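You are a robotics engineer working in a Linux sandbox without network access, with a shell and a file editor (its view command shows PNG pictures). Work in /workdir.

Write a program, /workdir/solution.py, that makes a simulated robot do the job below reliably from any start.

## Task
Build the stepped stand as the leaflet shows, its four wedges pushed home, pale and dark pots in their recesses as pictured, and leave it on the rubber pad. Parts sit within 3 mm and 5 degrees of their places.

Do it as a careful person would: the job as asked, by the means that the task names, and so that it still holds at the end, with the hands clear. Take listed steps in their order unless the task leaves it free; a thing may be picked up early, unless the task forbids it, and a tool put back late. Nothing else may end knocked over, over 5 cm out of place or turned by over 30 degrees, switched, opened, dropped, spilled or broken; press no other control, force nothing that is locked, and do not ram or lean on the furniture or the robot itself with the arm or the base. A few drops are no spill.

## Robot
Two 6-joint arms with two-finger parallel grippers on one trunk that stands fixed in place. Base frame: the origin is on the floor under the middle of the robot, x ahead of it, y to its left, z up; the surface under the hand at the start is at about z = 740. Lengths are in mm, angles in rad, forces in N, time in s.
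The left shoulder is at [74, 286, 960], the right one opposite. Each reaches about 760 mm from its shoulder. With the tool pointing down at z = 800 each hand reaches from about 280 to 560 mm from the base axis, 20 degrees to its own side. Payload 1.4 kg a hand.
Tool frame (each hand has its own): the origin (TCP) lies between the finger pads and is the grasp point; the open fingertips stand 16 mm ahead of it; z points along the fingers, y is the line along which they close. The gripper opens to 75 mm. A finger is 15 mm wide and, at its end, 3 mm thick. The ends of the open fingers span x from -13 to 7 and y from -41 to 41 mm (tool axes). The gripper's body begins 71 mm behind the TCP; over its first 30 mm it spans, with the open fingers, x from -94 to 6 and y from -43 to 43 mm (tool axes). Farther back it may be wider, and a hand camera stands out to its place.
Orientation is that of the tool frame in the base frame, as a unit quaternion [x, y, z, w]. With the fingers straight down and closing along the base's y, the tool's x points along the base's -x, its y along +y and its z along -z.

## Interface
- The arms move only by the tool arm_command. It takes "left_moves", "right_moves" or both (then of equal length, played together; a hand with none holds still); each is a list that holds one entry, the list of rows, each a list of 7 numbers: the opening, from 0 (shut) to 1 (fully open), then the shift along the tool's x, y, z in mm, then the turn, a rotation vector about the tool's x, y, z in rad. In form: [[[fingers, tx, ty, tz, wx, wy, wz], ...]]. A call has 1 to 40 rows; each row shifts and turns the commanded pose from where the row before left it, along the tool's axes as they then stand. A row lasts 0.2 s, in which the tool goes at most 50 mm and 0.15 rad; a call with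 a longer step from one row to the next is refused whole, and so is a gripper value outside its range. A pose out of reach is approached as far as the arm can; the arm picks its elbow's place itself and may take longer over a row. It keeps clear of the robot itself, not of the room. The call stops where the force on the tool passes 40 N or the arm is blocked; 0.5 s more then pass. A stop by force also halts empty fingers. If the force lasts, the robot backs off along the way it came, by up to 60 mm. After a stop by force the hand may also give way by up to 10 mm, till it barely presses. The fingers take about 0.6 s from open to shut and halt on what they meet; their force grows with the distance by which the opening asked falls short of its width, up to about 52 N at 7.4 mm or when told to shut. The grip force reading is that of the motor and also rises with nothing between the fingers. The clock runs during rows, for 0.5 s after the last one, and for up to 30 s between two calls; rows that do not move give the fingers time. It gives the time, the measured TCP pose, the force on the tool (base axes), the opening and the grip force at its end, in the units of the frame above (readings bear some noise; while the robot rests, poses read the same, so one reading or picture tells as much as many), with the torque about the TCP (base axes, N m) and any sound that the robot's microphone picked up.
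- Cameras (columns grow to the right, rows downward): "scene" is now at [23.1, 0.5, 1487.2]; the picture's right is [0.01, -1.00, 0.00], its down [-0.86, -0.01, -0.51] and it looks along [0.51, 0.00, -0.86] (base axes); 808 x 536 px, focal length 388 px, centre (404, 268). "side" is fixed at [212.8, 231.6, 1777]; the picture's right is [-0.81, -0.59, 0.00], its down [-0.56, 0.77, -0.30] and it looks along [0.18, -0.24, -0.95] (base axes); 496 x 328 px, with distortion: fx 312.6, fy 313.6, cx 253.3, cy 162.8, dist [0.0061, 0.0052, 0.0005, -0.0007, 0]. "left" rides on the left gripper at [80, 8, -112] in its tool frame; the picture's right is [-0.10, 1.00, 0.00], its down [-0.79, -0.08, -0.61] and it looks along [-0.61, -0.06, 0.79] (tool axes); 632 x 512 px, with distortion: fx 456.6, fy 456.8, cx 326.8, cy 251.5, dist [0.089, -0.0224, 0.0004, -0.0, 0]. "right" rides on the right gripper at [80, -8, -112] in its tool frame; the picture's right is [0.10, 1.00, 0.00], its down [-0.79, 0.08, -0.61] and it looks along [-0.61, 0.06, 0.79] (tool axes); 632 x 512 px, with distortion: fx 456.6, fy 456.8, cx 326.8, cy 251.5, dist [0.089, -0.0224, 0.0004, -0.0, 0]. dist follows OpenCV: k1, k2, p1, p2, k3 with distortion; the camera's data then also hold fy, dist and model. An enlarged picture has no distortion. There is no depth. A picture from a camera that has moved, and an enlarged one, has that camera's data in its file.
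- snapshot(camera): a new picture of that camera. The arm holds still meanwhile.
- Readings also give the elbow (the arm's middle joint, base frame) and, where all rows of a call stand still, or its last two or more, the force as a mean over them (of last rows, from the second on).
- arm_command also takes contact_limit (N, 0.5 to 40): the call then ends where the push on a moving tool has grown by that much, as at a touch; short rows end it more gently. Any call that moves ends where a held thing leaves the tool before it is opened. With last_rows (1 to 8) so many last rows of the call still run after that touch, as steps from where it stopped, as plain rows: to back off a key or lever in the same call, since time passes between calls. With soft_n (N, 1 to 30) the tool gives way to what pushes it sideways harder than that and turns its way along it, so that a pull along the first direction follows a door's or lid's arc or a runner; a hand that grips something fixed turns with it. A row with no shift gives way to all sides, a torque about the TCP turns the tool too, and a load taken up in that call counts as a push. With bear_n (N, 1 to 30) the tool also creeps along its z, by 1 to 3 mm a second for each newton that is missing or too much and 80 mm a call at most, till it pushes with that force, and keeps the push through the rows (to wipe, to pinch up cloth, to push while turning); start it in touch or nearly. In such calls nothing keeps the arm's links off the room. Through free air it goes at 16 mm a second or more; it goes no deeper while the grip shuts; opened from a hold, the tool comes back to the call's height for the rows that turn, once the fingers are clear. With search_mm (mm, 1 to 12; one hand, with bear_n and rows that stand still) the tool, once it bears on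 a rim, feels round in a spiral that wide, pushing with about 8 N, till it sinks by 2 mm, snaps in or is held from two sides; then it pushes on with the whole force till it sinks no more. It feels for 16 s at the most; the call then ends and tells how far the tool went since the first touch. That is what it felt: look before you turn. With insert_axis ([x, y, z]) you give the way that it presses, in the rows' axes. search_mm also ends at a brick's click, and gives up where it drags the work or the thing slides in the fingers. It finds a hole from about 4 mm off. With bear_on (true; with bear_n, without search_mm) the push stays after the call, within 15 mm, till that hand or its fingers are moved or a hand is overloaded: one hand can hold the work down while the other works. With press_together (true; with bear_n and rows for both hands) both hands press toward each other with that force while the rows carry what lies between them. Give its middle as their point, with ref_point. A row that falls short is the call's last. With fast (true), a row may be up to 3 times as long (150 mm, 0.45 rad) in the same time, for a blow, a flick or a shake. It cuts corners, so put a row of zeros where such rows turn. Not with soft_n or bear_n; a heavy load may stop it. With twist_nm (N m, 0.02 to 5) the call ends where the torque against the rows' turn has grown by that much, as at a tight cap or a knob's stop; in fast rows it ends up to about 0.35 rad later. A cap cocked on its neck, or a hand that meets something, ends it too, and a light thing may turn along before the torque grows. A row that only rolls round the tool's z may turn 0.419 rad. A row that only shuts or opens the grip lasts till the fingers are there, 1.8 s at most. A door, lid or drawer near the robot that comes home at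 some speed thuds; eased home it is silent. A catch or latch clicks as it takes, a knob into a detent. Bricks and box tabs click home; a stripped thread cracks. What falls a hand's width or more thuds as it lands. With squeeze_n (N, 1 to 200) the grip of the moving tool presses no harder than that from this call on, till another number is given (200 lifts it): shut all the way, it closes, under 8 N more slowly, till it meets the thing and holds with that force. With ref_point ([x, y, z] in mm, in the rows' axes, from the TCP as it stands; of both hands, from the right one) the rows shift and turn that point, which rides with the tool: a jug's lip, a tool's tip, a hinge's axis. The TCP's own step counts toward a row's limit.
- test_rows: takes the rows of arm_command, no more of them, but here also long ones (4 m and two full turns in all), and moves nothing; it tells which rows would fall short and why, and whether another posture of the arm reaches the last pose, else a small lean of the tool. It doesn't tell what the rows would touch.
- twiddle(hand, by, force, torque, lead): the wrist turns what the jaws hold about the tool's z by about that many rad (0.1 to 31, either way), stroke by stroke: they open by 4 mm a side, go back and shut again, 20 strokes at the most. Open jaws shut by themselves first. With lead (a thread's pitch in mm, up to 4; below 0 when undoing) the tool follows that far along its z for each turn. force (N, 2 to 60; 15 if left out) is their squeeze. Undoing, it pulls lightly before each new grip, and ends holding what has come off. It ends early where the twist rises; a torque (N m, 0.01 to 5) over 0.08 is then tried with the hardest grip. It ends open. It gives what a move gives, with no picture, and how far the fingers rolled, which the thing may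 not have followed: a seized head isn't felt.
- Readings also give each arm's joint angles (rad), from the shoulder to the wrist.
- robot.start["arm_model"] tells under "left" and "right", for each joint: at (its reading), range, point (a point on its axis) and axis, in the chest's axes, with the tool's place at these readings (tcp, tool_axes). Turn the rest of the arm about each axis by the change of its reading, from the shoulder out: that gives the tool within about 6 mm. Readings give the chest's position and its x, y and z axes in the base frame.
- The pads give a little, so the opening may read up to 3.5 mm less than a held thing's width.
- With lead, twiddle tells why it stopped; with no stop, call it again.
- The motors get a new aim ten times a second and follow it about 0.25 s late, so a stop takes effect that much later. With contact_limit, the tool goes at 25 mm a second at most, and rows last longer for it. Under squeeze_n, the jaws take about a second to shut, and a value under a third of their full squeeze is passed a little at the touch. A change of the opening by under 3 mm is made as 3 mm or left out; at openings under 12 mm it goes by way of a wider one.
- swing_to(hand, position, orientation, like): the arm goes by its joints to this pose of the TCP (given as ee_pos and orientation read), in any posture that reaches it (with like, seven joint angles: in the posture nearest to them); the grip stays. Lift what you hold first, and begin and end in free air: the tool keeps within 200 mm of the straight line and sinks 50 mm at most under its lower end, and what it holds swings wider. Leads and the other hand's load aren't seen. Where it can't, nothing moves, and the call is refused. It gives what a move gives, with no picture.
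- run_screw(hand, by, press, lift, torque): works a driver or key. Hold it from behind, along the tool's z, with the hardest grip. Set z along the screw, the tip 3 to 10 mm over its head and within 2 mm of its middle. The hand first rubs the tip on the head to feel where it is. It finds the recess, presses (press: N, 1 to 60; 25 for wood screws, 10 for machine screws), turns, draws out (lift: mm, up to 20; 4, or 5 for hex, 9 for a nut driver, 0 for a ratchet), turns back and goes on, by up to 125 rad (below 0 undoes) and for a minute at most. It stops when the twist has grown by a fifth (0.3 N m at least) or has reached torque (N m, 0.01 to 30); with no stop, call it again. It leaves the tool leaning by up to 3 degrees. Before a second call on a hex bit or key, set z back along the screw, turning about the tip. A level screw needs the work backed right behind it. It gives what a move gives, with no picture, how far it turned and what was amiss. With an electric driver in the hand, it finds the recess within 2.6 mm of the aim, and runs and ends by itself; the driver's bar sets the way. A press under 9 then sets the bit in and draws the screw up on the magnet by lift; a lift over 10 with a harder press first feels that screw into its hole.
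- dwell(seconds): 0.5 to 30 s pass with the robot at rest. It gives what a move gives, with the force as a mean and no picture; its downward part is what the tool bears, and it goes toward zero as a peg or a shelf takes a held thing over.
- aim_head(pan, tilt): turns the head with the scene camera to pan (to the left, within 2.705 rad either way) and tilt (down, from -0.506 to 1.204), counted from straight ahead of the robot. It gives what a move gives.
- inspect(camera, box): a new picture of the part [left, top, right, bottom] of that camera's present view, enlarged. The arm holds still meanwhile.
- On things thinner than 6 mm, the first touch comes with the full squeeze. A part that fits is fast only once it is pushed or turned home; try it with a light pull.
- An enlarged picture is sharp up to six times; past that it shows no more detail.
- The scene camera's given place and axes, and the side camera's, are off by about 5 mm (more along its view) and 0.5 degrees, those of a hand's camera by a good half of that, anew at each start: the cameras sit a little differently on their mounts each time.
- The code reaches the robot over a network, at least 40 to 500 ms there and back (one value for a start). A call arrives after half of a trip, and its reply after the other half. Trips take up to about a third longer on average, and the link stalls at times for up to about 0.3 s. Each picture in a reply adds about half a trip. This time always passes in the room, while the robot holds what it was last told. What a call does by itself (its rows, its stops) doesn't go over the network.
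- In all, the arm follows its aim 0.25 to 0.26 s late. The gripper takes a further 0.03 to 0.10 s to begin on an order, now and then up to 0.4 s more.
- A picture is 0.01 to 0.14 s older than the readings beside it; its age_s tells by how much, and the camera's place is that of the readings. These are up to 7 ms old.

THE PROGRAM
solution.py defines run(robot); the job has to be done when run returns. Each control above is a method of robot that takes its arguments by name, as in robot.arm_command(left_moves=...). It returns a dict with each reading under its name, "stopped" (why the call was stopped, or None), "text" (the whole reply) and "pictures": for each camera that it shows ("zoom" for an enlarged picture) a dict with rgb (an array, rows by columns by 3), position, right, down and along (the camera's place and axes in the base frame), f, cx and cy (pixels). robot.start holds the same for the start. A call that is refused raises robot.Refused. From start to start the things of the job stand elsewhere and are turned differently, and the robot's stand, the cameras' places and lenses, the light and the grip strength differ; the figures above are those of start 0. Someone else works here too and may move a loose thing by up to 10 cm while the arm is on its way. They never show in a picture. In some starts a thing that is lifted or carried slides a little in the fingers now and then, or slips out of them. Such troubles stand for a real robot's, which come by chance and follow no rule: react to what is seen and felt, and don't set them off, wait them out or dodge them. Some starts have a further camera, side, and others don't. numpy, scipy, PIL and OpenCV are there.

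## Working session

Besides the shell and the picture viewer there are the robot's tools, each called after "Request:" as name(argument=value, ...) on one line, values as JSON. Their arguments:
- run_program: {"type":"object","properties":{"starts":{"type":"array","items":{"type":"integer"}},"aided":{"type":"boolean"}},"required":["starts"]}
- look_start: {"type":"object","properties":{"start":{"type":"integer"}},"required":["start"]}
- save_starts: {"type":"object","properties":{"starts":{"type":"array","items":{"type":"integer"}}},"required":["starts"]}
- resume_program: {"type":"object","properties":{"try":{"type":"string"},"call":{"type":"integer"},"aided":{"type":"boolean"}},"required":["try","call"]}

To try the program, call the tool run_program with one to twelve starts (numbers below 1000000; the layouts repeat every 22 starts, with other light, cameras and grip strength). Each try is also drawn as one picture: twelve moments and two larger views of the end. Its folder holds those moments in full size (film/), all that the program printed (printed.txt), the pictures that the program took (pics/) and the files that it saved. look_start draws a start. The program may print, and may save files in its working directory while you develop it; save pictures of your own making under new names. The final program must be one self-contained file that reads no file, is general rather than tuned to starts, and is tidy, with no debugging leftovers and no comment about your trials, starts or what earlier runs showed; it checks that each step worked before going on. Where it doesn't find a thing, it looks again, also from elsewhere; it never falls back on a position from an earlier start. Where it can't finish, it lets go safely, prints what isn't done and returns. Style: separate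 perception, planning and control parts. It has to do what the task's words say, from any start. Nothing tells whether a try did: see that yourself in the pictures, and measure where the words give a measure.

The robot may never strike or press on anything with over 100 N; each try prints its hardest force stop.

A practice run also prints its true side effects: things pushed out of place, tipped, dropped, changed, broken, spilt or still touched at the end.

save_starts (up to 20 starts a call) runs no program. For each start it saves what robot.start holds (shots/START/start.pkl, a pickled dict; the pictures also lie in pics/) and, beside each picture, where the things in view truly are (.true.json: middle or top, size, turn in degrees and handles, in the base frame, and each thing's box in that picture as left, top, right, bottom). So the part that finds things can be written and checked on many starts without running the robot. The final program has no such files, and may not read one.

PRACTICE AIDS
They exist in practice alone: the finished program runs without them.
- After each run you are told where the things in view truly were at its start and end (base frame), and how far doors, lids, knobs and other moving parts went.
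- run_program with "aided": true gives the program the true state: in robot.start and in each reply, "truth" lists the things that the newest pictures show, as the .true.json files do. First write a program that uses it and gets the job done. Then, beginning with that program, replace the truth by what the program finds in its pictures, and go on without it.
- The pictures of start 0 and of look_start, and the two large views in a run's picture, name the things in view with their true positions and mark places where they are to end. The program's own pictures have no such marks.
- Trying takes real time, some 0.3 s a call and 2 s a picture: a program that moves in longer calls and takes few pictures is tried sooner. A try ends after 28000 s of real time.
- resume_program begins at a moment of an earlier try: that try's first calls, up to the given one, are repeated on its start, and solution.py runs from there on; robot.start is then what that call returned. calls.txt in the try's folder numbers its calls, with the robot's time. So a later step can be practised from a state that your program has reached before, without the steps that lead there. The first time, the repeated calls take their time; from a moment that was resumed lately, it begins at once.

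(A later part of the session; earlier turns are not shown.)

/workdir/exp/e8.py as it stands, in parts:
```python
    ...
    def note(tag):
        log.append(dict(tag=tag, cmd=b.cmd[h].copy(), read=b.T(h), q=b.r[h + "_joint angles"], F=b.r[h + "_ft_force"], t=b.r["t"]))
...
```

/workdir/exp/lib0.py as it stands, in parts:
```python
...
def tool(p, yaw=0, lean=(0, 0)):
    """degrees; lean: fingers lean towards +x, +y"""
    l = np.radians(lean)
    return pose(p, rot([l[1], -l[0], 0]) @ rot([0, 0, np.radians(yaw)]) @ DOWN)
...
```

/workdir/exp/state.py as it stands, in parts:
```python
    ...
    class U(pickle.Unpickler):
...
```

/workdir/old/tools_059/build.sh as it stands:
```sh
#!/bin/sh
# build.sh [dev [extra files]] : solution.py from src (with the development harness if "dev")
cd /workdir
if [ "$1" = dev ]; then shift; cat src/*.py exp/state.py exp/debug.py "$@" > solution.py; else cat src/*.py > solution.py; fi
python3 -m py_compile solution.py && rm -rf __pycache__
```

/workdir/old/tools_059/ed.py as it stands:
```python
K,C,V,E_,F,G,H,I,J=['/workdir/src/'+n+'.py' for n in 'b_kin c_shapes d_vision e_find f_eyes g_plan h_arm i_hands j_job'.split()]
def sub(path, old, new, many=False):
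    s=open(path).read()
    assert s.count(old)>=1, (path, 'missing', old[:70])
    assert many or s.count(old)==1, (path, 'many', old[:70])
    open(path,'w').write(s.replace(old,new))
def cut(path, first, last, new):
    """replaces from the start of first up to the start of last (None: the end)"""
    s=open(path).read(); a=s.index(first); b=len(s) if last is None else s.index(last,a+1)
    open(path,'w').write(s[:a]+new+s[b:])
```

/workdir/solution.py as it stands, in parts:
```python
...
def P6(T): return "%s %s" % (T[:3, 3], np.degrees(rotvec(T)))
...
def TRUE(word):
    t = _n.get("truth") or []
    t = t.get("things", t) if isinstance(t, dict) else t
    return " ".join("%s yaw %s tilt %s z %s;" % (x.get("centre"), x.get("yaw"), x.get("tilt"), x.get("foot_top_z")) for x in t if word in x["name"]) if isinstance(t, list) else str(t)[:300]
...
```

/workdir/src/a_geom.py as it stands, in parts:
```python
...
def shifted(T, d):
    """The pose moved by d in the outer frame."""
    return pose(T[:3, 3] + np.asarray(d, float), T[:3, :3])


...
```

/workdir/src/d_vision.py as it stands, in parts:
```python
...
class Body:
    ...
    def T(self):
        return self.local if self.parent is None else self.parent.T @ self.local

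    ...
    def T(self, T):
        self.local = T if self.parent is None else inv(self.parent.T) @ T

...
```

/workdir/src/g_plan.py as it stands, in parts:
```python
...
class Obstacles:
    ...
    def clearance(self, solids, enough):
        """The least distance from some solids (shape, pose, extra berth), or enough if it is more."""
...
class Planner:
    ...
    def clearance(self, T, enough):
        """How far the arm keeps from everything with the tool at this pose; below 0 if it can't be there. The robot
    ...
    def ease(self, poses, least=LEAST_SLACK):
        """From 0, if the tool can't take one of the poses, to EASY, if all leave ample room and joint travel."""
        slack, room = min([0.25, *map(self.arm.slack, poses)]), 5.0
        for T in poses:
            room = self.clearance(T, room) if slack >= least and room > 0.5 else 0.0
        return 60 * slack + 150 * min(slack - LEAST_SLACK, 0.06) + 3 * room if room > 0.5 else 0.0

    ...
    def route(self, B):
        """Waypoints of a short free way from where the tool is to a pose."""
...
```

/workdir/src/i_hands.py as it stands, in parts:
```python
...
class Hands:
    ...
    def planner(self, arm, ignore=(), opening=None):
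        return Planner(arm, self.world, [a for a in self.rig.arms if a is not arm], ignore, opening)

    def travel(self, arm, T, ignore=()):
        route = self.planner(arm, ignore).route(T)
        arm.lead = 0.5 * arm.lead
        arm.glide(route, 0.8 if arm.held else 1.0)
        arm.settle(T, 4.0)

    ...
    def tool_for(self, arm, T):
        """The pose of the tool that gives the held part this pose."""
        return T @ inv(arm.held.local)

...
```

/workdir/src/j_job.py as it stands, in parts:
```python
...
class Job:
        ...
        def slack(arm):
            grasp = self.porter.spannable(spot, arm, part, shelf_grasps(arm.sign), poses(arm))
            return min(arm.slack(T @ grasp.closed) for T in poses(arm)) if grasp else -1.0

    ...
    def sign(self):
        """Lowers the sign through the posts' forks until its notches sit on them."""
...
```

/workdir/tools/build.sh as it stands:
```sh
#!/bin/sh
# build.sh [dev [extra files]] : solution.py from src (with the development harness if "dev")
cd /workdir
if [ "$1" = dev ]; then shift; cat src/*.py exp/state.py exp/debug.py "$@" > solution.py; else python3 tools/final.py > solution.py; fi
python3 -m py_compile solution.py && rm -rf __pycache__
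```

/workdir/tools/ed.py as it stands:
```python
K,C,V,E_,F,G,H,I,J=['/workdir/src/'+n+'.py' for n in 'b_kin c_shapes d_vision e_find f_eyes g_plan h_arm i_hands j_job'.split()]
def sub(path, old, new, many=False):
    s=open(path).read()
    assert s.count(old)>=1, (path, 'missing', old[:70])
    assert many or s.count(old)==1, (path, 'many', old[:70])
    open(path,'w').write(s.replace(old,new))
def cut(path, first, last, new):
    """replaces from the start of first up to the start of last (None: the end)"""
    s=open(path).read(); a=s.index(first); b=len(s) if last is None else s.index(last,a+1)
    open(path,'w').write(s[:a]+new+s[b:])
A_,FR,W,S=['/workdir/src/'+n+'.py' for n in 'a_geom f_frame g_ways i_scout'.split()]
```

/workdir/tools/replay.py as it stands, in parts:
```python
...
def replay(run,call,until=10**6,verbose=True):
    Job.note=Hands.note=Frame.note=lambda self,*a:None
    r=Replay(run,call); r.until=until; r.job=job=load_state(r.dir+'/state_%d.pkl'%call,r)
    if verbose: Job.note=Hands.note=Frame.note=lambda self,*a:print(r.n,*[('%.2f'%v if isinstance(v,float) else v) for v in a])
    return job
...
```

```bash
cd /workdir/tools && cat > r_tmp.py <<'E'
from replay import *
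for run,call in (('069_start135',863),('069_start207',741),('069_start202',874),('069_start131',951)):
    job=replay(run,call,verbose=False); H=job.hands
    class Stop(Exception): pass
    def hoist(arm,T):
        P=H.planner(arm)
        for d in (0,10,20):
            over=H.tool_for(arm,shifted(T,-Z*d)); way=[shifted(arm.tool.T,Z*(over-arm.tool.T)[2,3]),over]
            print(run[-3:],arm.side,d,[(np.round(U[:3,3]),round(arm.slack(U),2),round(P.clearance(U,30))) for U in way])
        r=P.route(H.tool_for(arm,shifted(T,-Z*22))); print('  route',arm.tool.T[:3,3],[np.round(U[:3,3]).tolist() for U in r])
        raise Stop
    H.hoist=hoist
    try: job.sign()
    except Stop: pass
E
python3 r_tmp.py 2>&1 | tail -n 20 | sed 's/array//g' | cut -c1-200; sed -n 121,167p ../src/g_plan.py; grep -n "SLOT_Z" ../src/c_shapes.py | head -3 | cut -c1-160
```

```text
135 left 0 [(([ 485.,  -75., 1030.]), -1.0, -99), (([ 389.,  -97., 1030.]), 0.24, 11)]
135 left 10 [(([ 485.,  -75., 1020.]), -1.0, -99), (([ 389.,  -97., 1020.]), 0.26, 11)]
135 left 20 [(([ 485.,  -75., 1010.]), -1.0, -99), (([ 389.,  -97., 1010.]), 0.28, 11)]
  route [485.3 -74.7 806.6] [[485.0, -75.0, 817.0], [473.0, -92.0, 972.0], [389.0, -97.0, 1008.0]]
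207 left 0 [(([ 542.,  -32., 1028.]), -1.0, -99), (([ 452.,  -46., 1028.]), 0.29, 12)]
207 left 10 [(([ 542.,  -32., 1018.]), -1.0, -99), (([ 452.,  -46., 1018.]), 0.31, 12)]
207 left 20 [(([ 542.,  -32., 1008.]), -1.0, -99), (([ 452.,  -46., 1008.]), 0.32, 12)]
  route [542.2 -32.2 804.2] [[542.0, -32.0, 814.0], [528.0, -51.0, 962.0], [452.0, -46.0, 1006.0]]
202 left 0 [(([ 588.,   39., 1027.]), -1.0, -99), (([ 496.,   19., 1027.]), 0.22, 10)]
202 left 10 [(([ 588.,   39., 1017.]), -1.0, -99), (([ 496.,   19., 1017.]), 0.24, 10)]
202 left 20 [(([ 588.,   39., 1007.]), -1.0, -99), (([ 496.,   19., 1007.]), 0.25, 10)]
  route [588.   38.7 804.8] [[588.0, 39.0, 847.0], [576.0, 21.0, 1002.0], [496.0, 19.0, 1005.0]]
131 right 0 [(([ 627.,  -81., 1027.]), -1.0, -99), (([ 533.,  -94., 1027.]), 0.14, 10)]
131 right 10 [(([ 627.,  -81., 1017.]), -1.0, -99), (([ 533.,  -94., 1017.]), 0.17, 10)]
131 right 20 [(([ 627.,  -81., 1007.]), -1.0, -99), (([ 533.,  -94., 1007.]), 0.19, 10)]
  route [627.4 -81.  787.8] [[627.0, -81.0, 848.0], [627.0, -81.0, 898.0], [601.0, -137.0, 965.0], [533.0, -94.0, 1005.0]]
    def _over_the_parts(self, T):
        """The same pose or one above it at which hand and load would pass over any part that was left on the table."""
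        lowest = apply(T, np.vstack([16 * Z, *(apply(local, shape.corners) for shape, local in self.load)]))[:, 2].min()
        higher = shifted(T, Z * (TABLE_Z + 68 - lowest))
        return higher if lowest < TABLE_Z + 60 and self.clearance(higher, self.ROOM) >= self.clearance(T, self.ROOM) else T

    def route(self, B):
        """Waypoints of a short free way from where the tool is to a pose."""
        A = self.arm.tool.T
        if self.arm.slack(B) < 0:
            raise Trouble("a place is out of reach")
        self.slack = max(-0.5, min(self.slack, self.arm.slack(A) - 0.01, self.arm.slack(B) - 0.01))
        start, end = self.clear_above(A), self.clear_above(B)
        if np.linalg.norm((B - A)[:2, 3]) > 60:
            start, end = self._over_the_parts(start), self._over_the_parts(end)
        return [start] * (start is not A) + self._search(start, end, self.ROOM) + [B] * (end is not B)

    def _search(self, A, B, room):
        ends = [(T[:3, 3], max(-4, self.clearance(T, room)) - 1.5) for T in (A, B)]

        def margin(T):
            return min(room, *(have + 0.12 * np.linalg.norm(T[:3, 3] - p) for p, have in ends))

        if self._passable(A, B, margin):
            return [B]
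        for count in (60, 250):
            nodes = [A, B] + [T for T in self._waypoints(A, B, count) if self.clearance(T, margin(T)) >= margin(T) - 0.01]
            places, turns = np.array([T[:3, 3] for T in nodes]), np.array([T[:3, :3].ravel() for T in nodes])
            cost = 25 + cdist(places, places) + 50 * cdist(turns, turns)
            free = set()
            for _ in range(6 * count):
                distance, before = dijkstra(cost, indices=1, return_predecessors=True)
                if not np.isfinite(distance[0]):
                    break
                path = [0]
                while path[-1] != 1:
                    path.append(before[path[-1]])
                for i, j in zip(path, path[1:]):
                    if (i, j) not in free and not self._passable(nodes[i], nodes[j], margin):
                        cost[i, j] = cost[j, i] = np.inf
                        break
                    free.add((i, j))
                else:
                    return [nodes[i] for i in path[1:]]
        if room > 6:
            return self._search(A, B, room / 2)
        raise Trouble("no free way for the %s arm" % self.arm.side)
113:POST_X, SLOT_Z = 93.0, 183.0
132:    solids += [slab((80.5, 105.5), (STEP_Z[2], SLOT_Z))]
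133:    prong = loft(*(((half, 12.5), (-6, 6), z) for half, z in ((3.8, SLOT_Z), (3.8, 202), (5.2, 205))))
```

```bash
cd /workdir; grep -n "hoist" -r src tools/*.py | head -20; sed -n '/def hoist/,/^    def [a-z_]*(/p' src/i_hands.py; sed -n '/    def sign(/,/^    def [a-z_]*(/p' src/j_job.py
```

```text
src/i_hands.py:31:    def hoist(self, arm, T):
src/j_job.py:332:        hands.hoist(arm, forks.path(-40))
tools/dry.py:24:_ho=Hands.hoist
tools/dry.py:26:Hands.hoist=ho
tools/r_tmp.py:5:    def hoist(arm,T):
tools/r_tmp.py:12:    H.hoist=hoist
    def hoist(self, arm, T):
        """Takes the held part straight up to the height of a pose and level over to it, if the arm can do that."""
        over = self.tool_for(arm, T)
        way = [shifted(arm.tool.T, Z * (over - arm.tool.T)[2, 3]), over]
        if self.planner(arm).ease(way):
            for waypoint in way:
                self.travel(arm, waypoint)

    def withdraw(self, arm):
    def sign(self):
        """Lowers the sign through the posts' forks until its notches sit on them."""
        hands, part = self.hands, self.world.of(SIGN)[0]
        self.hands.make_way()
        self.frame.watch()
        joints = forks, first, second = fork_joint(self.frame), *end_joints(self.frame, POST_X, SLOT_Z, (1.0, 3), enough=2)
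        if self.frame.base.T[0, 3] > FARTHEST_SITE - 15:    # the slots' play gives the hand some more reach
            for joint in joints:
                joint.tilt(Y * math.radians(-3), Z * 19)

        def measure():
            hands.measure(arm, self.frame.slacken()[:3], corners_of([part]))

        def fitness(arm):
            grasp = hands.choose(arm, part, sign_grasps(arm.sign), later)
            if not grasp:
                return -np.inf
            return grasp.merit + 2 * arm.sign + 200 * min(AMPLE_SLACK, *(arm.slack(T @ grasp.closed) for T in later))

        later = [forks.path(-18), first.path(-5), second.path(NOTCH_DEPTH)]
        arm = self.rig.holder() or max(self.rig.arms, key=fitness)
        self.porter.fetch(arm, [part], sign_grasps(arm.sign), later, doubt=spread((1, 3, 0.1), (0.1, 2, 0.5)))
        hands.hoist(arm, forks.path(-40))
        for _ in range(3):
            hands.carry(arm, lambda: forks.path(-18), measure)
            if self.eyes.place_lengthwise(part) < 5:
                break
        for joint in joints:
            hands.insert(arm, joint, measure)
        self.leave(arm, second, self.frame.base)
        hands.park(arm)

    def sort_pots(self):
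```

```bash
cd /workdir; sed -n 1,125p src/i_hands.py; cat tools/r_tmp.py; sed -n 15,35p tools/dry.py
```

```text
# ---------------------------------------------------------------- control: taking, carrying and letting go

HOVER = 45.0


class Hands:
    """Moves of the arms that are planned round the room and checked by the cameras."""

    def __init__(self, rig, world, eyes):
        self.rig, self.world, self.eyes = rig, world, eyes

    def planner(self, arm, ignore=(), opening=None):
        return Planner(arm, self.world, [a for a in self.rig.arms if a is not arm], ignore, opening)

    def travel(self, arm, T, ignore=()):
        route = self.planner(arm, ignore).route(T)
        arm.lead = 0.5 * arm.lead
        arm.glide(route, 0.8 if arm.held else 1.0)
        arm.settle(T, 4.0)

    def carry(self, arm, place, measure):
        """Takes the held part to the pose that place() gives, and measures it before it sinks in among other things."""
        self.travel(arm, self.planner(arm).clear_above(self.tool_for(arm, place())))
        measure()
        if np.linalg.norm(gap(arm.held.T, place())[0]) > 8:
            arm.move(self.tool_for(arm, place()), 4.0)
            measure()

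    def hoist(self, arm, T):
        """Takes the held part straight up to the height of a pose and level over to it, if the arm can do that."""
        over = self.tool_for(arm, T)
        way = [shifted(arm.tool.T, Z * (over - arm.tool.T)[2, 3]), over]
        if self.planner(arm).ease(way):
            for waypoint in way:
                self.travel(arm, waypoint)

    def withdraw(self, arm):
        """Stops pressing and rises clear."""
        arm.relax()
        if arm.held:
            arm.bear()
        arm.glide([self.planner(arm).clear_above(arm.tool.T)], 0.4)

    def rest_pose(self, arm):
        if arm.sign > 0:
            return hand_pose((300, 400, 1000), X, 15)
        return hand_pose((290, self.world.pad.T[1, 3] - 350, 1015), X, 15)

    def park(self, arm):
        if np.linalg.norm(gap(arm.tool.T, self.rest_pose(arm))[0]) > 30:
            self.travel(arm, self.rest_pose(arm))

    def make_way(self):
        """Takes the free hands out of the scene camera's sight."""
        for arm in self.rig.arms:
            if not arm.held:
                self.park(arm)

    def choose(self, arm, part, grasps, later=(), ignore=(), turnable=True, least=LEAST_SLACK):
        """The best grasp that can be taken where the part is and kept at its later poses, or None. A part that looks
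        the same from several sides is renamed to suit."""
        now, then = self.planner(arm, ignore), self.planner(arm, [part, *ignore])
        best, top, start = None, -np.inf, part.T
        for grasp in sorted(grasps, key=lambda g: -g.merit):
            if grasp.merit + Planner.EASY <= top:
                break
            now.opening = then.opening = grasp.opening
            kept = None
            for symmetry in part.shape.symmetries[:None if turnable else 1]:
                ease = now.ease([shifted(start @ symmetry @ grasp.T, Z * up) for up in (3, HOVER)], least)
                if ease > 0 and grasp.merit + ease > top:
                    kept = then.ease([T @ grasp.closed for T in later]) if kept is None else kept
                    if kept > 0 and grasp.merit + min(ease, kept) > top:
                        best, top, part.T = grasp, grasp.merit + min(ease, kept), start @ symmetry
        return best

    def sight(self, arm, part, hidden=False):
        """Measures a part with the hand's camera, where the fingers may hide it, and makes sure that those about it have
        not been moved."""
        if not self.eyes.look(arm, [part], [] if hidden else [part], expect=[part]):
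            raise Lost(part)
        for other in self.eyes.absent:
            if self.eyes.misses(self.eyes.scene_view(corners_of([other])), other):
                raise Lost(other)

    def approach(self, arm, part, grasp, doubt):
        """Sets the open fingers to a grasp, finding the part again from close by."""
        arm.order = grasp.opening
        self.travel(arm, self.planner(arm).clear_above(shifted(part.T @ grasp.T, Z * HOVER)))
        part.doubt, part.surprise = doubt, 6 * doubt
        self.sight(arm, part, hidden=part.parent is not None)
        arm.move(shifted(part.T @ grasp.T, Z * 16), 1.5)
        part.doubt = part.doubt + 0.1 * doubt
        self.sight(arm, part, hidden=True)
        arm.move(shifted(part.T @ grasp.T, Z * 2.5), 1.5)
        arm.move(part.T @ grasp.T, 0.9, PINCH)

    def slide(self, arm, part, grasp, T):
        """Moves a flat part over the table to a pose: pinched, pressed from above or with the fingertips behind it."""
        self.approach(arm, part, grasp, ON_TABLE)
        behind, over = grasp.point[[0, 2]] > part.shape.high[[0, 2]]
        if over:
            arm.effort = -4 * Z, PINCH
        elif not behind:
            arm.set_fingers(0)
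        arm.glide([shifted(T @ grasp.T, -8 * behind * T[:3, 0])], 0.25)
        arm.effort = None
        arm.set_fingers(grasp.opening)
        arm.glide([T @ grasp.T, shifted(T @ grasp.T, Z * HOVER)], 0.5)
        part.T, part.doubt = T, 2 * ON_TABLE
        self.sight(arm, part)

    def take(self, arm, part, grasp, doubt=ON_TABLE):
        """Closes the fingers on a part."""
        self.approach(arm, part, grasp, doubt)
        arm.set_fingers(0)
        if not grasp.width - 4.5 < arm.opening < grasp.width + 3:
            arm.set_fingers(grasp.opening)
            arm.retreat(Z * HOVER)
            raise Trouble("the fingers have missed the %s" % part.name) if part.parent else Lost(part)
        arm.held, arm.grip_width, arm.grasp, arm.source = part, min(arm.opening, grasp.width), grasp, part.T
        part.attach(arm.tool)
        across = part.local[:3, :3] @ grasp.axis
from replay import *
for run,call in (('069_start135',863),('069_start207',741),('069_start202',874),('069_start131',951)):
    job=replay(run,call,verbose=False); H=job.hands
    class Stop(Exception): pass
    def hoist(arm,T):
        P=H.planner(arm)
        for d in (0,10,20):
            over=H.tool_for(arm,shifted(T,-Z*d)); way=[shifted(arm.tool.T,Z*(over-arm.tool.T)[2,3]),over]
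            print(run[-3:],arm.side,d,[(np.round(U[:3,3]),round(arm.slack(U),2),round(P.clearance(U,30))) for U in way])
        r=P.route(H.tool_for(arm,shifted(T,-Z*22))); print('  route',arm.tool.T[:3,3],[np.round(U[:3,3]).tolist() for U in r])
        raise Stop
    H.hoist=hoist
    try: job.sign()
    except Stop: pass
_take=Hands.take
def take(self,arm,part,g,*a): arm._w=g.width; LOGS.append('%s%s%.0f/%.0f(%.2f)'%(arm.side[0],part.name[:2]+('W' if part.shape is BOARD and g.opening>40 else ''),np.degrees(np.arccos(-g.T[2,2])),g.merit,arm.slack(part.T@g.T))); _take(self,arm,part,g,*a)
Hands.take=take
_rake=Hands.slide
def rake(self,arm,part,g,T): LOGS.append("R%s%.0f/%.0f"%(g.point.round(),np.linalg.norm(T[:3,3]-part.T[:3,3]),np.degrees(np.arccos(-g.T[2,2])))); _rake(self,arm,part,g,T)
Hands.slide=rake
Hands.insert=lambda self,arm,j,m:(self.bring(arm,j.path(-5)),self.bring(arm,j.path(j.home)))
Hands.seat=lambda self,arm,j,m:self.bring(arm,j.path(j.home))
Eyes.look=Eyes.check=Eyes.place_lengthwise=lambda *a,**k:True
_ho=Hands.hoist
def ho(self,arm,T): _ho(self,arm,T); LOGS.append('Hoist%.0f'%np.linalg.norm((arm.held.T-T)[:3,3]))
Hands.hoist=ho
Hands.measure=lambda *a,**k:None
Hands.drive=lambda self,arm,j,*a,**k:self.bring(arm,j.path(j.home))
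Job.inspect=Scout.review=Scout.find_wedges=Scout.survey=Scout.start_up=Frame.measure_tenons=Hands.note=lambda *a:None
def _watch(self):
    for part,place in zip(self.parts(),[-Y*BOARD_Y,Y*BOARD_Y]+[(x,0,MORTISE_Z-1) for x in MORTISE_X]): part.parent,part.local=self.base,pose(place)
Frame.watch=_watch
Job.note=lambda self,*a:a[0]=='TROUBLE' and LOGS.append('TROUBLE %s'%a[1])
def thread_on(self):
    self.hold(self.right,self.frame.boards[0]); self.hold(self.left,self.frame.boards[1],[self.frame.base.T@pose(Y*BOARD_Y),self.frame.boards[1].T@pose(Z*6,rot(X*-math.radians(SCOOP)))],spares=(18,46))
```

```bash
cd /workdir; cat src/g_ways.py | head -150
```

```text
# ---------------------------------------------------------------- planning: how each part is held

PINCH = np.array([-1.0, 0.0, 11.0])


class Grasp:
    """A pose of the tool in a part's frame: the fingertips pinch over a point and reach down to its level. The faces
    that they meet may slope; the hand may be tipped or turned against them, and they come round as it closes. All that
    may be given in another frame that the part bears."""

    def __init__(self, point, front, width, lean, tip=0.0, merit=0.0, spare=14.0, slope=0.0, turn=0.0, frame=np.eye(4)):
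        T = hand_pose((0, 0, 0), rot(Z * math.radians(turn)) @ front, lean, slope + tip)
        self.width, self.opening, self.merit = width, min(width + spare, STROKE), merit
        self.axis, self.point = (frame @ hand_pose((0, 0, 0), front, 0, slope))[:3, 1], apply(frame, point)
        lowest = min(apply(T @ local, shape.solids[0])[:, 2].min() for shape, local in finger_poses(self.opening))
        self.T = frame @ shifted(T, np.subtract(point, (*apply(T, PINCH)[:2], lowest)))
        self.closed = turned(self.T, np.cross(self.T[:3, 1], self.axis), apply(self.T, PINCH))


def board_grasps(spares=(18,)):
    return [Grasp((x, 0, 88), X, 12, lean, merit=-0.15 * abs(lean - 30) - 0.2 * abs(x - 28) + 0.5 * (spare - 18),
                  spare=spare) for x in (18, 28, 38) for lean in range(15, 60, 5) for spare in spares]


def stretcher_grasps():
    return [Grasp((0, y, -4.5), -Y, 32, lean, tip, merit=-0.15 * abs(lean - 30) - 0.1 * abs(y) - 1.5 * abs(tip))
            for y in (0, 15, 30, 50) for lean in range(15, 50, 5) for tip in (0, 3, 6, 9)]


def wedge_grasps():
    """The hand leans to the wedge's -x side and has its camera there."""
    return [Grasp((-2.2, 0, 30), X, 7, lean, merit=-0.1 * abs(lean - 30), spare=12) for lean in range(8, 58, 2)]


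def blind_wedge_grasps():
    """The hand stands almost upright, with its camera on the wedge's +x side."""
    return [Grasp((0, 0, 30), -X, 7, lean, merit=-0.3 * abs(lean + 8), spare=12) for lean in range(-20, 0, 2)]


@functools.cache
def shelf_grasps(side):
    return [Grasp((0, side * y, 1.5), -side * Y, 58, lean, side * tip,
                  merit=-0.15 * abs(lean - 30) - 0.12 * abs(y - 5) - 1.5 * tip)
            for y in (-10, 0, 10, 35) for lean in range(15, 50, 5) for tip in (0, 3)]


@functools.cache
def sign_grasps(side):
    """For more reach the hand is tipped as far as the holder lets the sign follow, and beyond that turned."""
    return [Grasp((0, side * y, 27), -side * Y, 6, lean, side * tip, spare=16 + turn / 2, turn=side * turn,
                  merit=-0.15 * abs(lean - 30) - 0.05 * abs(y - 20) - 1.5 * tip - 2 * turn)
            for y in (0, 20, 30, 40, 60) for lean in range(15, 65, 5)
            for tip, turn in ((0, 0), (3, 0), (6, 0), (9, 0), (8, 5), (8, 8), (8, 11), (8, 14))]


@functools.cache
def pot_grasps():
    """Round the whole pot or, where there is no room for that, by one wall."""
    leans = range(-15, 70, 5)
    return [Grasp((0, 0, 34), X, 46, lean, 0, -0.15 * abs(lean - 25) - 0.4 * (abs(turn) + abs(18 - spare)), spare, 0, turn)
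            for lean in leans for turn, spare in ((0, 18), (0, 12), (12, 20), (-12, 20), (22, 24), (-22, 24))] \
        + [Grasp((2, side * 20.6, 39), X, 4, lean, 0, -18 - 0.15 * abs(lean - 20) - 0.3 * abs(turn), 15, side * -6.2, turn)
           for lean in leans for side in (1, -1) for turn in (0, 13, -13, 25, -25)]


@functools.cache
def fallen_grasps(shape):
    """Across a pot or a wedge that lies on a side, the fingers slanting towards its foot by as much as need be; or along
    a wedge that lies flat."""
    def across(frame, point, width, spare, turns):
        return [Grasp(point, sense * X, width, -sense * slant, merit=-0.1 * abs(slant - 45) - 0.4 * abs(turn),
                      spare=spare, turn=turn, frame=frame)
                for sense in (1, -1) for slant in range(-48, 75, 6) for turn in turns]

    frames = [inv(T) for T in lying(shape)]
    if shape is POT:
        return across(frames[0], (37, 0, 14), 46, 16, (0, 14, -14, 26, -26))
    return across(frames[0], (29, 0, 1.2), 18, 13, (0, 18, -18)) + across(frames[1], (29, 0, 5), 7, 14, (0, 18, -18)) \
        + [Grasp((20, 0, 1.2), sense * Y, 40, lean, merit=-10, spare=12, frame=frames[0])
           for sense in (1, -1) for lean in range(-12, 50, 6)]


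def rim_grasps(shape):
    """The far rim of a shelf's recess."""
    return [Grasp((24.5, y, RECESS_Z + 0.7), -Y, 9, lean, merit=-0.2 * lean, spare=11)
            for y in (RECESS_Y, -RECESS_Y) for lean in range(5, 40, 5) if shape is SHELF]


def rakes(shape):
    """The open fingertips behind a flat part, just over the table."""
    height = shape.high[2] - shape.low[2]
    return [Grasp((shape.high[0] + 10 + height * math.tan(math.radians(lean)), y, shape.low[2] + 3), X, 60, lean,
                  merit=-0.2 * lean - 0.2 * abs(y)) for lean in range(20, 70, 5) for y in (0, 20, -20, 40, -40)]


def presses(shape):
    """The fingertips on top of a flat part."""
    return [Grasp((0, 0, shape.high[2] + 1), X, 60, lean, merit=-30 - 0.2 * lean) for lean in range(20, 70, 5)]


# ---------------------------------------------------------------- planning: how each part goes into its place

class Joint:
    """How a part goes into its place.

    path: its pose at each depth; home: its last depth; way: its direction; point: what enters first.
    across: the tight way; play, rock: the room, and the force with which it may be rocked, that way and the other.
    push: the forces to enter and to go home; aside: the side to keep to meanwhile; lee: a shift away from the rim.
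    enough: what may lack at home; overrun: how much deeper it can seem; tight: whether it resists from the mouth on;
    tries: how often it is offered before the hand backs off."""

    def __init__(self, path, home, across, play, point=(0, 0, 0), way=-Z, push=(0, 1.5), rock=None, aside=0.0, lee=0.0,
                 enough=1.5, overrun=np.inf, tight=False, tries=None):
        self.path, self.home, self.way, self.point = path, home, way, point
        self.across, self.play, self.rock = across, play, rock
        self.push, self.aside, self.lee = push, aside, lee
        self.enough, self.overrun, self.tight = enough, overrun, tight
        self.tries = tries or (4 if rock else 9)
        self.entered = min(0.5 * home, 3.0 if tight else 6.0)

    def tilt(self, turn, pivot):
        """Has the part go in turned about a point of it."""
        path = self.path
        self.path = lambda depth: path(depth) @ turned(np.eye(4), turn, pivot)

    def depth(self, part):
        return (part.at(self.point) - apply(self.path(0), self.point)) @ self.way

    def miss(self, part):
        return part.at(self.point) - apply(self.path(self.depth(part)), self.point)

    def holds(self, part):
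        """Whether a part is past the rim, and not beside the joint."""
        return self.entered < self.depth(part) < self.home + self.overrun and np.linalg.norm(self.miss(part)) < 9

    def reached(self, part, slack=0.0):
        return self.depth(part) > self.home - self.enough - slack

    def seats(self, part):
        """Whether a part that has been let go sits well enough."""
        proud = (apply(self.path(self.home), part.shape.corners) - part.at(part.shape.corners)) @ self.way
        return -7 < proud.mean() < self.enough + 1.2 and proud.max() < self.enough + 2.5 \
            and np.linalg.norm(self.miss(part)) < 4.5


def wedge_joints(stretcher, side):
    """The mouth of a slot and the rest of it. A wedge starts close to the board and goes on along the slot's outer
    end, clear of the mortise's floor."""
```

```bash
cd /workdir; grep -n "class Planner" src/*; sed -n '/^class Planner/,/^class [A-Z]/p' src/g_*.py src/h_*.py | head -130
```

```text
src/g_plan.py:57:class Planner:
class Planner:
    """Judges poses of one arm, with what it holds, against all else in the room."""

    ROOM, EASY = 12.0, 39.0

    def __init__(self, arm, world, others, ignore=(), opening=None):
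        self.arm, self.slack = arm, 0.04
        self.opening = max(arm.opening, arm.order) if opening is None else opening
        self.load = [(b.shape, inv(arm.tool.T) @ b.T) for b in world.parts if arm.tool in b.chain() and b not in ignore]
        bodies = world.things() + world.fences + [b for other in others for b in other.bodies()]
        self.obstacles = Obstacles([b for b in bodies if b not in ignore and arm.tool not in b.chain()])
        self.trunk = Obstacles([world.trunk])

    def clearance(self, T, enough):
        """How far the arm keeps from everything with the tool at this pose; below 0 if it can't be there. The robot
        guards its trunk by the readings, so the hand has to be clear of that as it is read, too."""
        arm, q = self.arm, self.arm.posture(T)
        if q is None or arm.kin.slack(q) < self.slack:
            return -99.0
        solids = arm.solids(T, q, self.opening)
        (upper_arm, upper_pose, _), berth = solids[-3], arm.own_berth
        enough = separation(upper_arm, arm.tool.shape, inv(upper_pose) @ T, enough + berth) - berth
        enough = self.trunk.clearance([(arm.tool.shape, arm.kin.forward(q), berth)], enough)
        return self.obstacles.clearance(solids + [(shape, T @ local, 0) for shape, local in self.load], enough)

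    def ease(self, poses, least=LEAST_SLACK):
        """From 0, if the tool can't take one of the poses, to EASY, if all leave ample room and joint travel."""
        slack, room = min([0.25, *map(self.arm.slack, poses)]), 5.0
        for T in poses:
            room = self.clearance(T, room) if slack >= least and room > 0.5 else 0.0
        return 60 * slack + 150 * min(slack - LEAST_SLACK, 0.06) + 3 * room if room > 0.5 else 0.0

    def _passable(self, A, B, margin):
        d, w = gap(A, B)
        n = 2 + int(np.linalg.norm(d) / 12 + np.linalg.norm(w) / 0.07)
        for s in sorted(np.arange(1, n) / n, key=lambda s: abs(s - 0.5)):
            T = between(A, B, s)
            if self.clearance(T, margin(T)) < margin(T) - 0.01:
                return False
        return True

    def _waypoints(self, A, B, count):
        rng = np.random.default_rng(count)
        points = [shifted(T, Z * up) for T in (A, B) for up in (25, 50, 90, 140, 200)]
        qa, qb = self.arm.posture(A), self.arm.posture(B)
        for _ in range(count):
            s = np.clip(rng.uniform(-0.25, 1.25), 0, 1)
            R = rot(Y * -rng.uniform(0, 0.5) * (rng.random() < 0.3)) @ self.arm.kin.forward(qa + s * (qb - qa))[:3, :3]
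            p = between(A, B, s)[:3, 3] + rng.normal(0, 0.3 * count ** 0.5 * 15, 3) * (1, 1, 0) + Z * rng.uniform(0, 240)
            points.append(pose(p, R))
        return points

    def clear_above(self, T, room=ROOM):
        """The nearest pose straight above that has the room, or as much of it as is to be had."""
        here = self.clearance(T, room)
        best, top = T, here
        for up in range(10, 130, 10):
            have = self.clearance(shifted(T, Z * up), room) if top < room - 0.04 * up else -99.0
            if have < min(here, 4) - 1.5:
                break
            if have - 0.04 * up > top + 1:
                best, top = shifted(T, Z * up), have - 0.04 * up
        return best

    def _over_the_parts(self, T):
        """The same pose or one above it at which hand and load would pass over any part that was left on the table."""
        lowest = apply(T, np.vstack([16 * Z, *(apply(local, shape.corners) for shape, local in self.load)]))[:, 2].min()
        higher = shifted(T, Z * (TABLE_Z + 68 - lowest))
        return higher if lowest < TABLE_Z + 60 and self.clearance(higher, self.ROOM) >= self.clearance(T, self.ROOM) else T

    def route(self, B):
        """Waypoints of a short free way from where the tool is to a pose."""
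        A = self.arm.tool.T
        if self.arm.slack(B) < 0:
            raise Trouble("a place is out of reach")
        self.slack = max(-0.5, min(self.slack, self.arm.slack(A) - 0.01, self.arm.slack(B) - 0.01))
        start, end = self.clear_above(A), self.clear_above(B)
        if np.linalg.norm((B - A)[:2, 3]) > 60:
            start, end = self._over_the_parts(start), self._over_the_parts(end)
        return [start] * (start is not A) + self._search(start, end, self.ROOM) + [B] * (end is not B)

    def _search(self, A, B, room):
        ends = [(T[:3, 3], max(-4, self.clearance(T, room)) - 1.5) for T in (A, B)]

        def margin(T):
            return min(room, *(have + 0.12 * np.linalg.norm(T[:3, 3] - p) for p, have in ends))

        if self._passable(A, B, margin):
            return [B]
        for count in (60, 250):
            nodes = [A, B] + [T for T in self._waypoints(A, B, count) if self.clearance(T, margin(T)) >= margin(T) - 0.01]
            places, turns = np.array([T[:3, 3] for T in nodes]), np.array([T[:3, :3].ravel() for T in nodes])
            cost = 25 + cdist(places, places) + 50 * cdist(turns, turns)
            free = set()
            for _ in range(6 * count):
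                distance, before = dijkstra(cost, indices=1, return_predecessors=True)
                if not np.isfinite(distance[0]):
                    break
                path = [0]
                while path[-1] != 1:
                    path.append(before[path[-1]])
                for i, j in zip(path, path[1:]):
                    if (i, j) not in free and not self._passable(nodes[i], nodes[j], margin):
                        cost[i, j] = cost[j, i] = np.inf
                        break
                    free.add((i, j))
                else:
                    return [nodes[i] for i in path[1:]]
        if room > 6:
            return self._search(A, B, room / 2)
        raise Trouble("no free way for the %s arm" % self.arm.side)


# ---------------------------------------------------------------- planning: how each part is held

PINCH = np.array([-1.0, 0.0, 11.0])


class Grasp:
```

```bash
cd /workdir; python3 - <<'E'
exec(open('/workdir/tools/ed.py').read())
sub(I,'''        """Takes the held part straight up to the height of a pose and level over to it, if the arm can do that."""
        over = self.tool_for(arm, T)
        way = [shifted(arm.tool.T, Z * (over - arm.tool.T)[2, 3]), over]
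        if self.planner(arm).ease(way):
            for waypoint in way:
                self.travel(arm, waypoint)
''','''        """Takes the held part to a pose high over its place, if the arm reaches that with ease."""
        if self.planner(arm).ease([self.tool_for(arm, T)]):
            self.travel(arm, self.tool_for(arm, T))
''')
E
tools/build.sh dev >/dev/null 2>&1; cd tools; (timeout 200 python3 dry.py -v 3 14 4 2>&1 | cut -c1-420 > /tmp/d1.txt &) ; timeout 200 python3 dry.py -v 5 8 13 2>&1 | cut -c1-420 | grep -o "^[^ ]* [^ ]* [^ ]*\|Hoist[0-9]*\|TROUBLE.\{0,60\}" ; sleep 5; grep -o "^[^ ]* [^ ]* [^ ]*\|Hoist[0-9]*\|TROUBLE.\{0,60\}" /tmp/d1.txt
```

```text
5 None [365.
Hoist0
8 None [415.
Hoist0
13 None [
Hoist0
```

```bash
cd /workdir; sleep 20; cat /tmp/d1.txt; cp -r src old/src_071; tools/build.sh; awk 'length>125' solution.py; python3 tools/unused.py solution.py; python3 tools/attrs.py solution.py; grep -c "note(\|TRUE\|P6\|truth" solution.py; wc solution.py; diff runs/070_start212/solution.py solution.py
```

```text
3 None [ 315. -100.] 36s ok rbo30/-2(0.44) lst30/-0(0.47) lst45/-2(0.20) rbo30/-2(0.44) rbo35/-1(0.51) lboW35/13(0.59) rwe38/-1(0.67) rwe30/-0(0.60) lwe56/-3(0.43) rwe8/-0(0.20) rwe30/-0(0.56) lwe56/-3(0.43) lsh30/-1(0.61) lsh30/-1(0.61) R[24. 40.  7.]32/5 lsh30/-1(0.32) lsi45/-3(0.30) Hoist0 rpo25/-0(0.45) rpo25/-0(0.43) rpo25/-0(0.69) rpo35/-2(0.29) rpo40/-13(0.17) rpo60/-5(0.40)
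14 None [ 415. -100.] 66s ok rbo35/-1(0.69) lst35/-1(0.17) R[38.  0. -3.]32/45 lst35/-10(0.17) rbo35/-1(0.69) rbo35/-1(0.66) lboW35/13(0.50) rwe38/-1(0.50) rwe30/-0(0.41) lwe56/-3(0.35) rwe30/-0(0.39) rwe8/-0(0.50) rwe30/-0(0.37) lwe56/-3(0.35) lsh30/-1(0.56) lsh30/-1(0.42) rsh45/-4(0.28) lsi60/-11(0.13) Hoist0 rpo25/-0(0.66) rpo25/-0(0.37) rpo30/-1(0.59) rpo35/-2(0.32) rpo55/-10(0.20) rpo20/-1(0.27)
4 None [415.   0.] 55s ok rbo35/-1(0.65) lst30/-0(0.15) R[34.  0. -3.]32/35 lst35/-10(0.17) rbo40/-2(0.68) rbo35/-1(0.58) lboW35/13(0.61) rwe56/-3(0.62) rwe30/-0(0.44) lwe56/-3(0.53) rwe30/-0(0.43) rwe8/-0(0.34) rwe30/-0(0.43) lwe56/-3(0.53) lsh30/-1(0.39) lsh30/-1(0.39) lsh30/-1(0.40) lsi60/-4(0.15) Hoist0 rpo25/-0(0.57) rpo25/-0(0.29) rpo30/-1(0.28) rpo10/-2(0.55) rpo45/-3(0.63) rpo55/-10(0.25)
unused []
undefined []
0
  2876  17030 141091 solution.py
874,875c874,876
<         """The stand's place: on a far pad at its near edge, for the arms' reach."""
<         return self.pad.T @ pose((np.clip(FARTHEST_SITE - self.pad.T[0, 3], -18, -10), -14, 0))
---
>         """The stand's place: on a far pad at its near edge, for the arms' reach; on a near pad clear of the trunk."""
>         ahead = np.interp(self.pad.T[0, 3] - FARTHEST_SITE, (-115, -85, 10, 18), (0, -10, -10, -18))
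>         return self.pad.T @ pose((ahead, -14, 0))
960,961c961,964
<         """Finds where a long plain part is along its length, which only its ends tell."""
<         view, start, doubt = self.scene_view(corners_of([part])), part.local, part.doubt
---
>         """Finds where a long plain part is along its length, which only its ends tell, and whether it has slid down.
>         Gives how far that is from where it was thought to be."""
>         view = self.scene_view(np.vstack([part.at(part.shape.corners + Y * shift) for shift in (-20, 20)]))
>         start, doubt = part.local, part.doubt
963,964c966,967
<         def trial(shift):
<             part.local, part.doubt = start @ pose(Y * shift), spread(1.0, 0.3)
---
>         def trial(shift, down):
>             part.local, part.doubt = start @ pose((0, shift, -down)), spread((1.0, 1.2, 1.0 + (down > 0)), 0.3)
966c969
<             return fit.support()[1] - 0.005 * abs(shift), shift + fit.state[1]
---
>             return fit.support()[1] - 0.002 * abs(shift) - 0.08 * (down > 0), shift + fit.state[1], down
968,969c971,973
<         shift = max(map(trial, range(-12, 13, 2)))[1]
<         part.local, part.doubt = start @ pose(Y * shift), doubt + spread((0, 1, 0), 0)
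---
>         shift, down = max(itertools.starmap(trial, itertools.product(np.linspace(-30, 30, 25), (0, 5, 10))))[1:]
>         part.local, part.doubt = start @ pose((0, shift, -down)), doubt + spread((0, 1, 0.2 * down), 0)
>         return math.hypot(shift, down)
1356,1358c1360,1362
< def board_grasps():
<     return [Grasp((x, 0, 88), X, 12, lean, merit=-0.15 * abs(lean - 30) - 0.2 * abs(x - 28), spare=18)
<             for x in (18, 28, 38) for lean in range(15, 60, 5)]
---
> def board_grasps(spares=(18,)):
>     return [Grasp((x, 0, 88), X, 12, lean, merit=-0.15 * abs(lean - 30) - 0.2 * abs(x - 28) + 0.5 * (spare - 18),
>                   spare=spare) for x in (18, 28, 38) for lean in range(15, 60, 5) for spare in spares]
1770a1775,1779
>     def hoist(self, arm, T):
>         """Takes the held part to a pose high over its place, if the arm reaches that with ease."""
>         if self.planner(arm).ease([self.tool_for(arm, T)]):
>             self.travel(arm, self.tool_for(arm, T))
> 
1900a1910,1913
>         if not fit and part.shape in (SIGN, SHELF, STRETCHER):
>             part.local, part.surprise = before, 3 * usual
>             self.eyes.place_lengthwise(part)
>             fit = self.eyes.look(arm, [part, *others], [], corners_of([part]), [part], 0.25)
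2450c2463
<     def hold(self, arm, board, later=(), doubt=spread((1, 1, 0.2), (1.5, 0.1, 0.5))):
---
>     def hold(self, arm, board, later=(), doubt=spread((1, 1, 0.2), (1.5, 0.1, 0.5)), spares=(18,)):
2453c2466
<             self.hands.seize(arm, board, board_grasps(), doubt, later)
---
>             self.hands.seize(arm, board, board_grasps(spares), doubt, later)
2542c2555,2556
<         self.hold(arm, second, [self.frame.base.T @ pose(Y * BOARD_Y), leaning])
---
>         later = [self.frame.base.T @ pose(Y * BOARD_Y), leaning]
>         self.hold(arm, second, later, spares=(18, 46))    # it stands free, and topples at a touch
2744c2758
<         later = [forks.path(-12), first.path(-5), second.path(NOTCH_DEPTH)]
---
>         later = [forks.path(-18), first.path(-5), second.path(NOTCH_DEPTH)]
2747,2748c2761,2765
<         hands.carry(arm, lambda: forks.path(-12), measure)
<         self.eyes.place_lengthwise(part)
---
>         hands.hoist(arm, forks.path(-40))
>         for _ in range(3):
>             hands.carry(arm, lambda: forks.path(-18), measure)
>             if self.eyes.place_lengthwise(part) < 5:
>                 break
2810c2827
<         for _ in range(7):
---
>         for _ in range(10):
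```

```bash
cd /workdir; head -30 solution.py; python3 -c "import solution" && python3 -m pyflakes solution.py 2>&1 | head -3
```

```text
"""Builds the stepped pot stand with two arms.

Perception fits solid models of the kit to the edges in the cameras' pictures, which also tells each arm's errors.
Planning chooses grasps, routes and the parts' ways into their joints. Control lines each part up by sight, presses it
home and checks it. Lengths are in mm, forces in N, and poses are 4 x 4 matrices."""

import contextlib
import functools
import itertools
import math

import cv2
import numpy as np
from scipy.linalg import block_diag
from scipy.optimize import linprog
from scipy.sparse.csgraph import dijkstra
from scipy.spatial import ConvexHull
from scipy.spatial.distance import cdist
from scipy.spatial.transform import Rotation


# ---------------------------------------------------------------- geometry

X, Y, Z = np.eye(3)


def unit(v):
    v = np.asarray(v, float)
    return v / np.linalg.norm(v)
python3.13: No module named pyflakes
```

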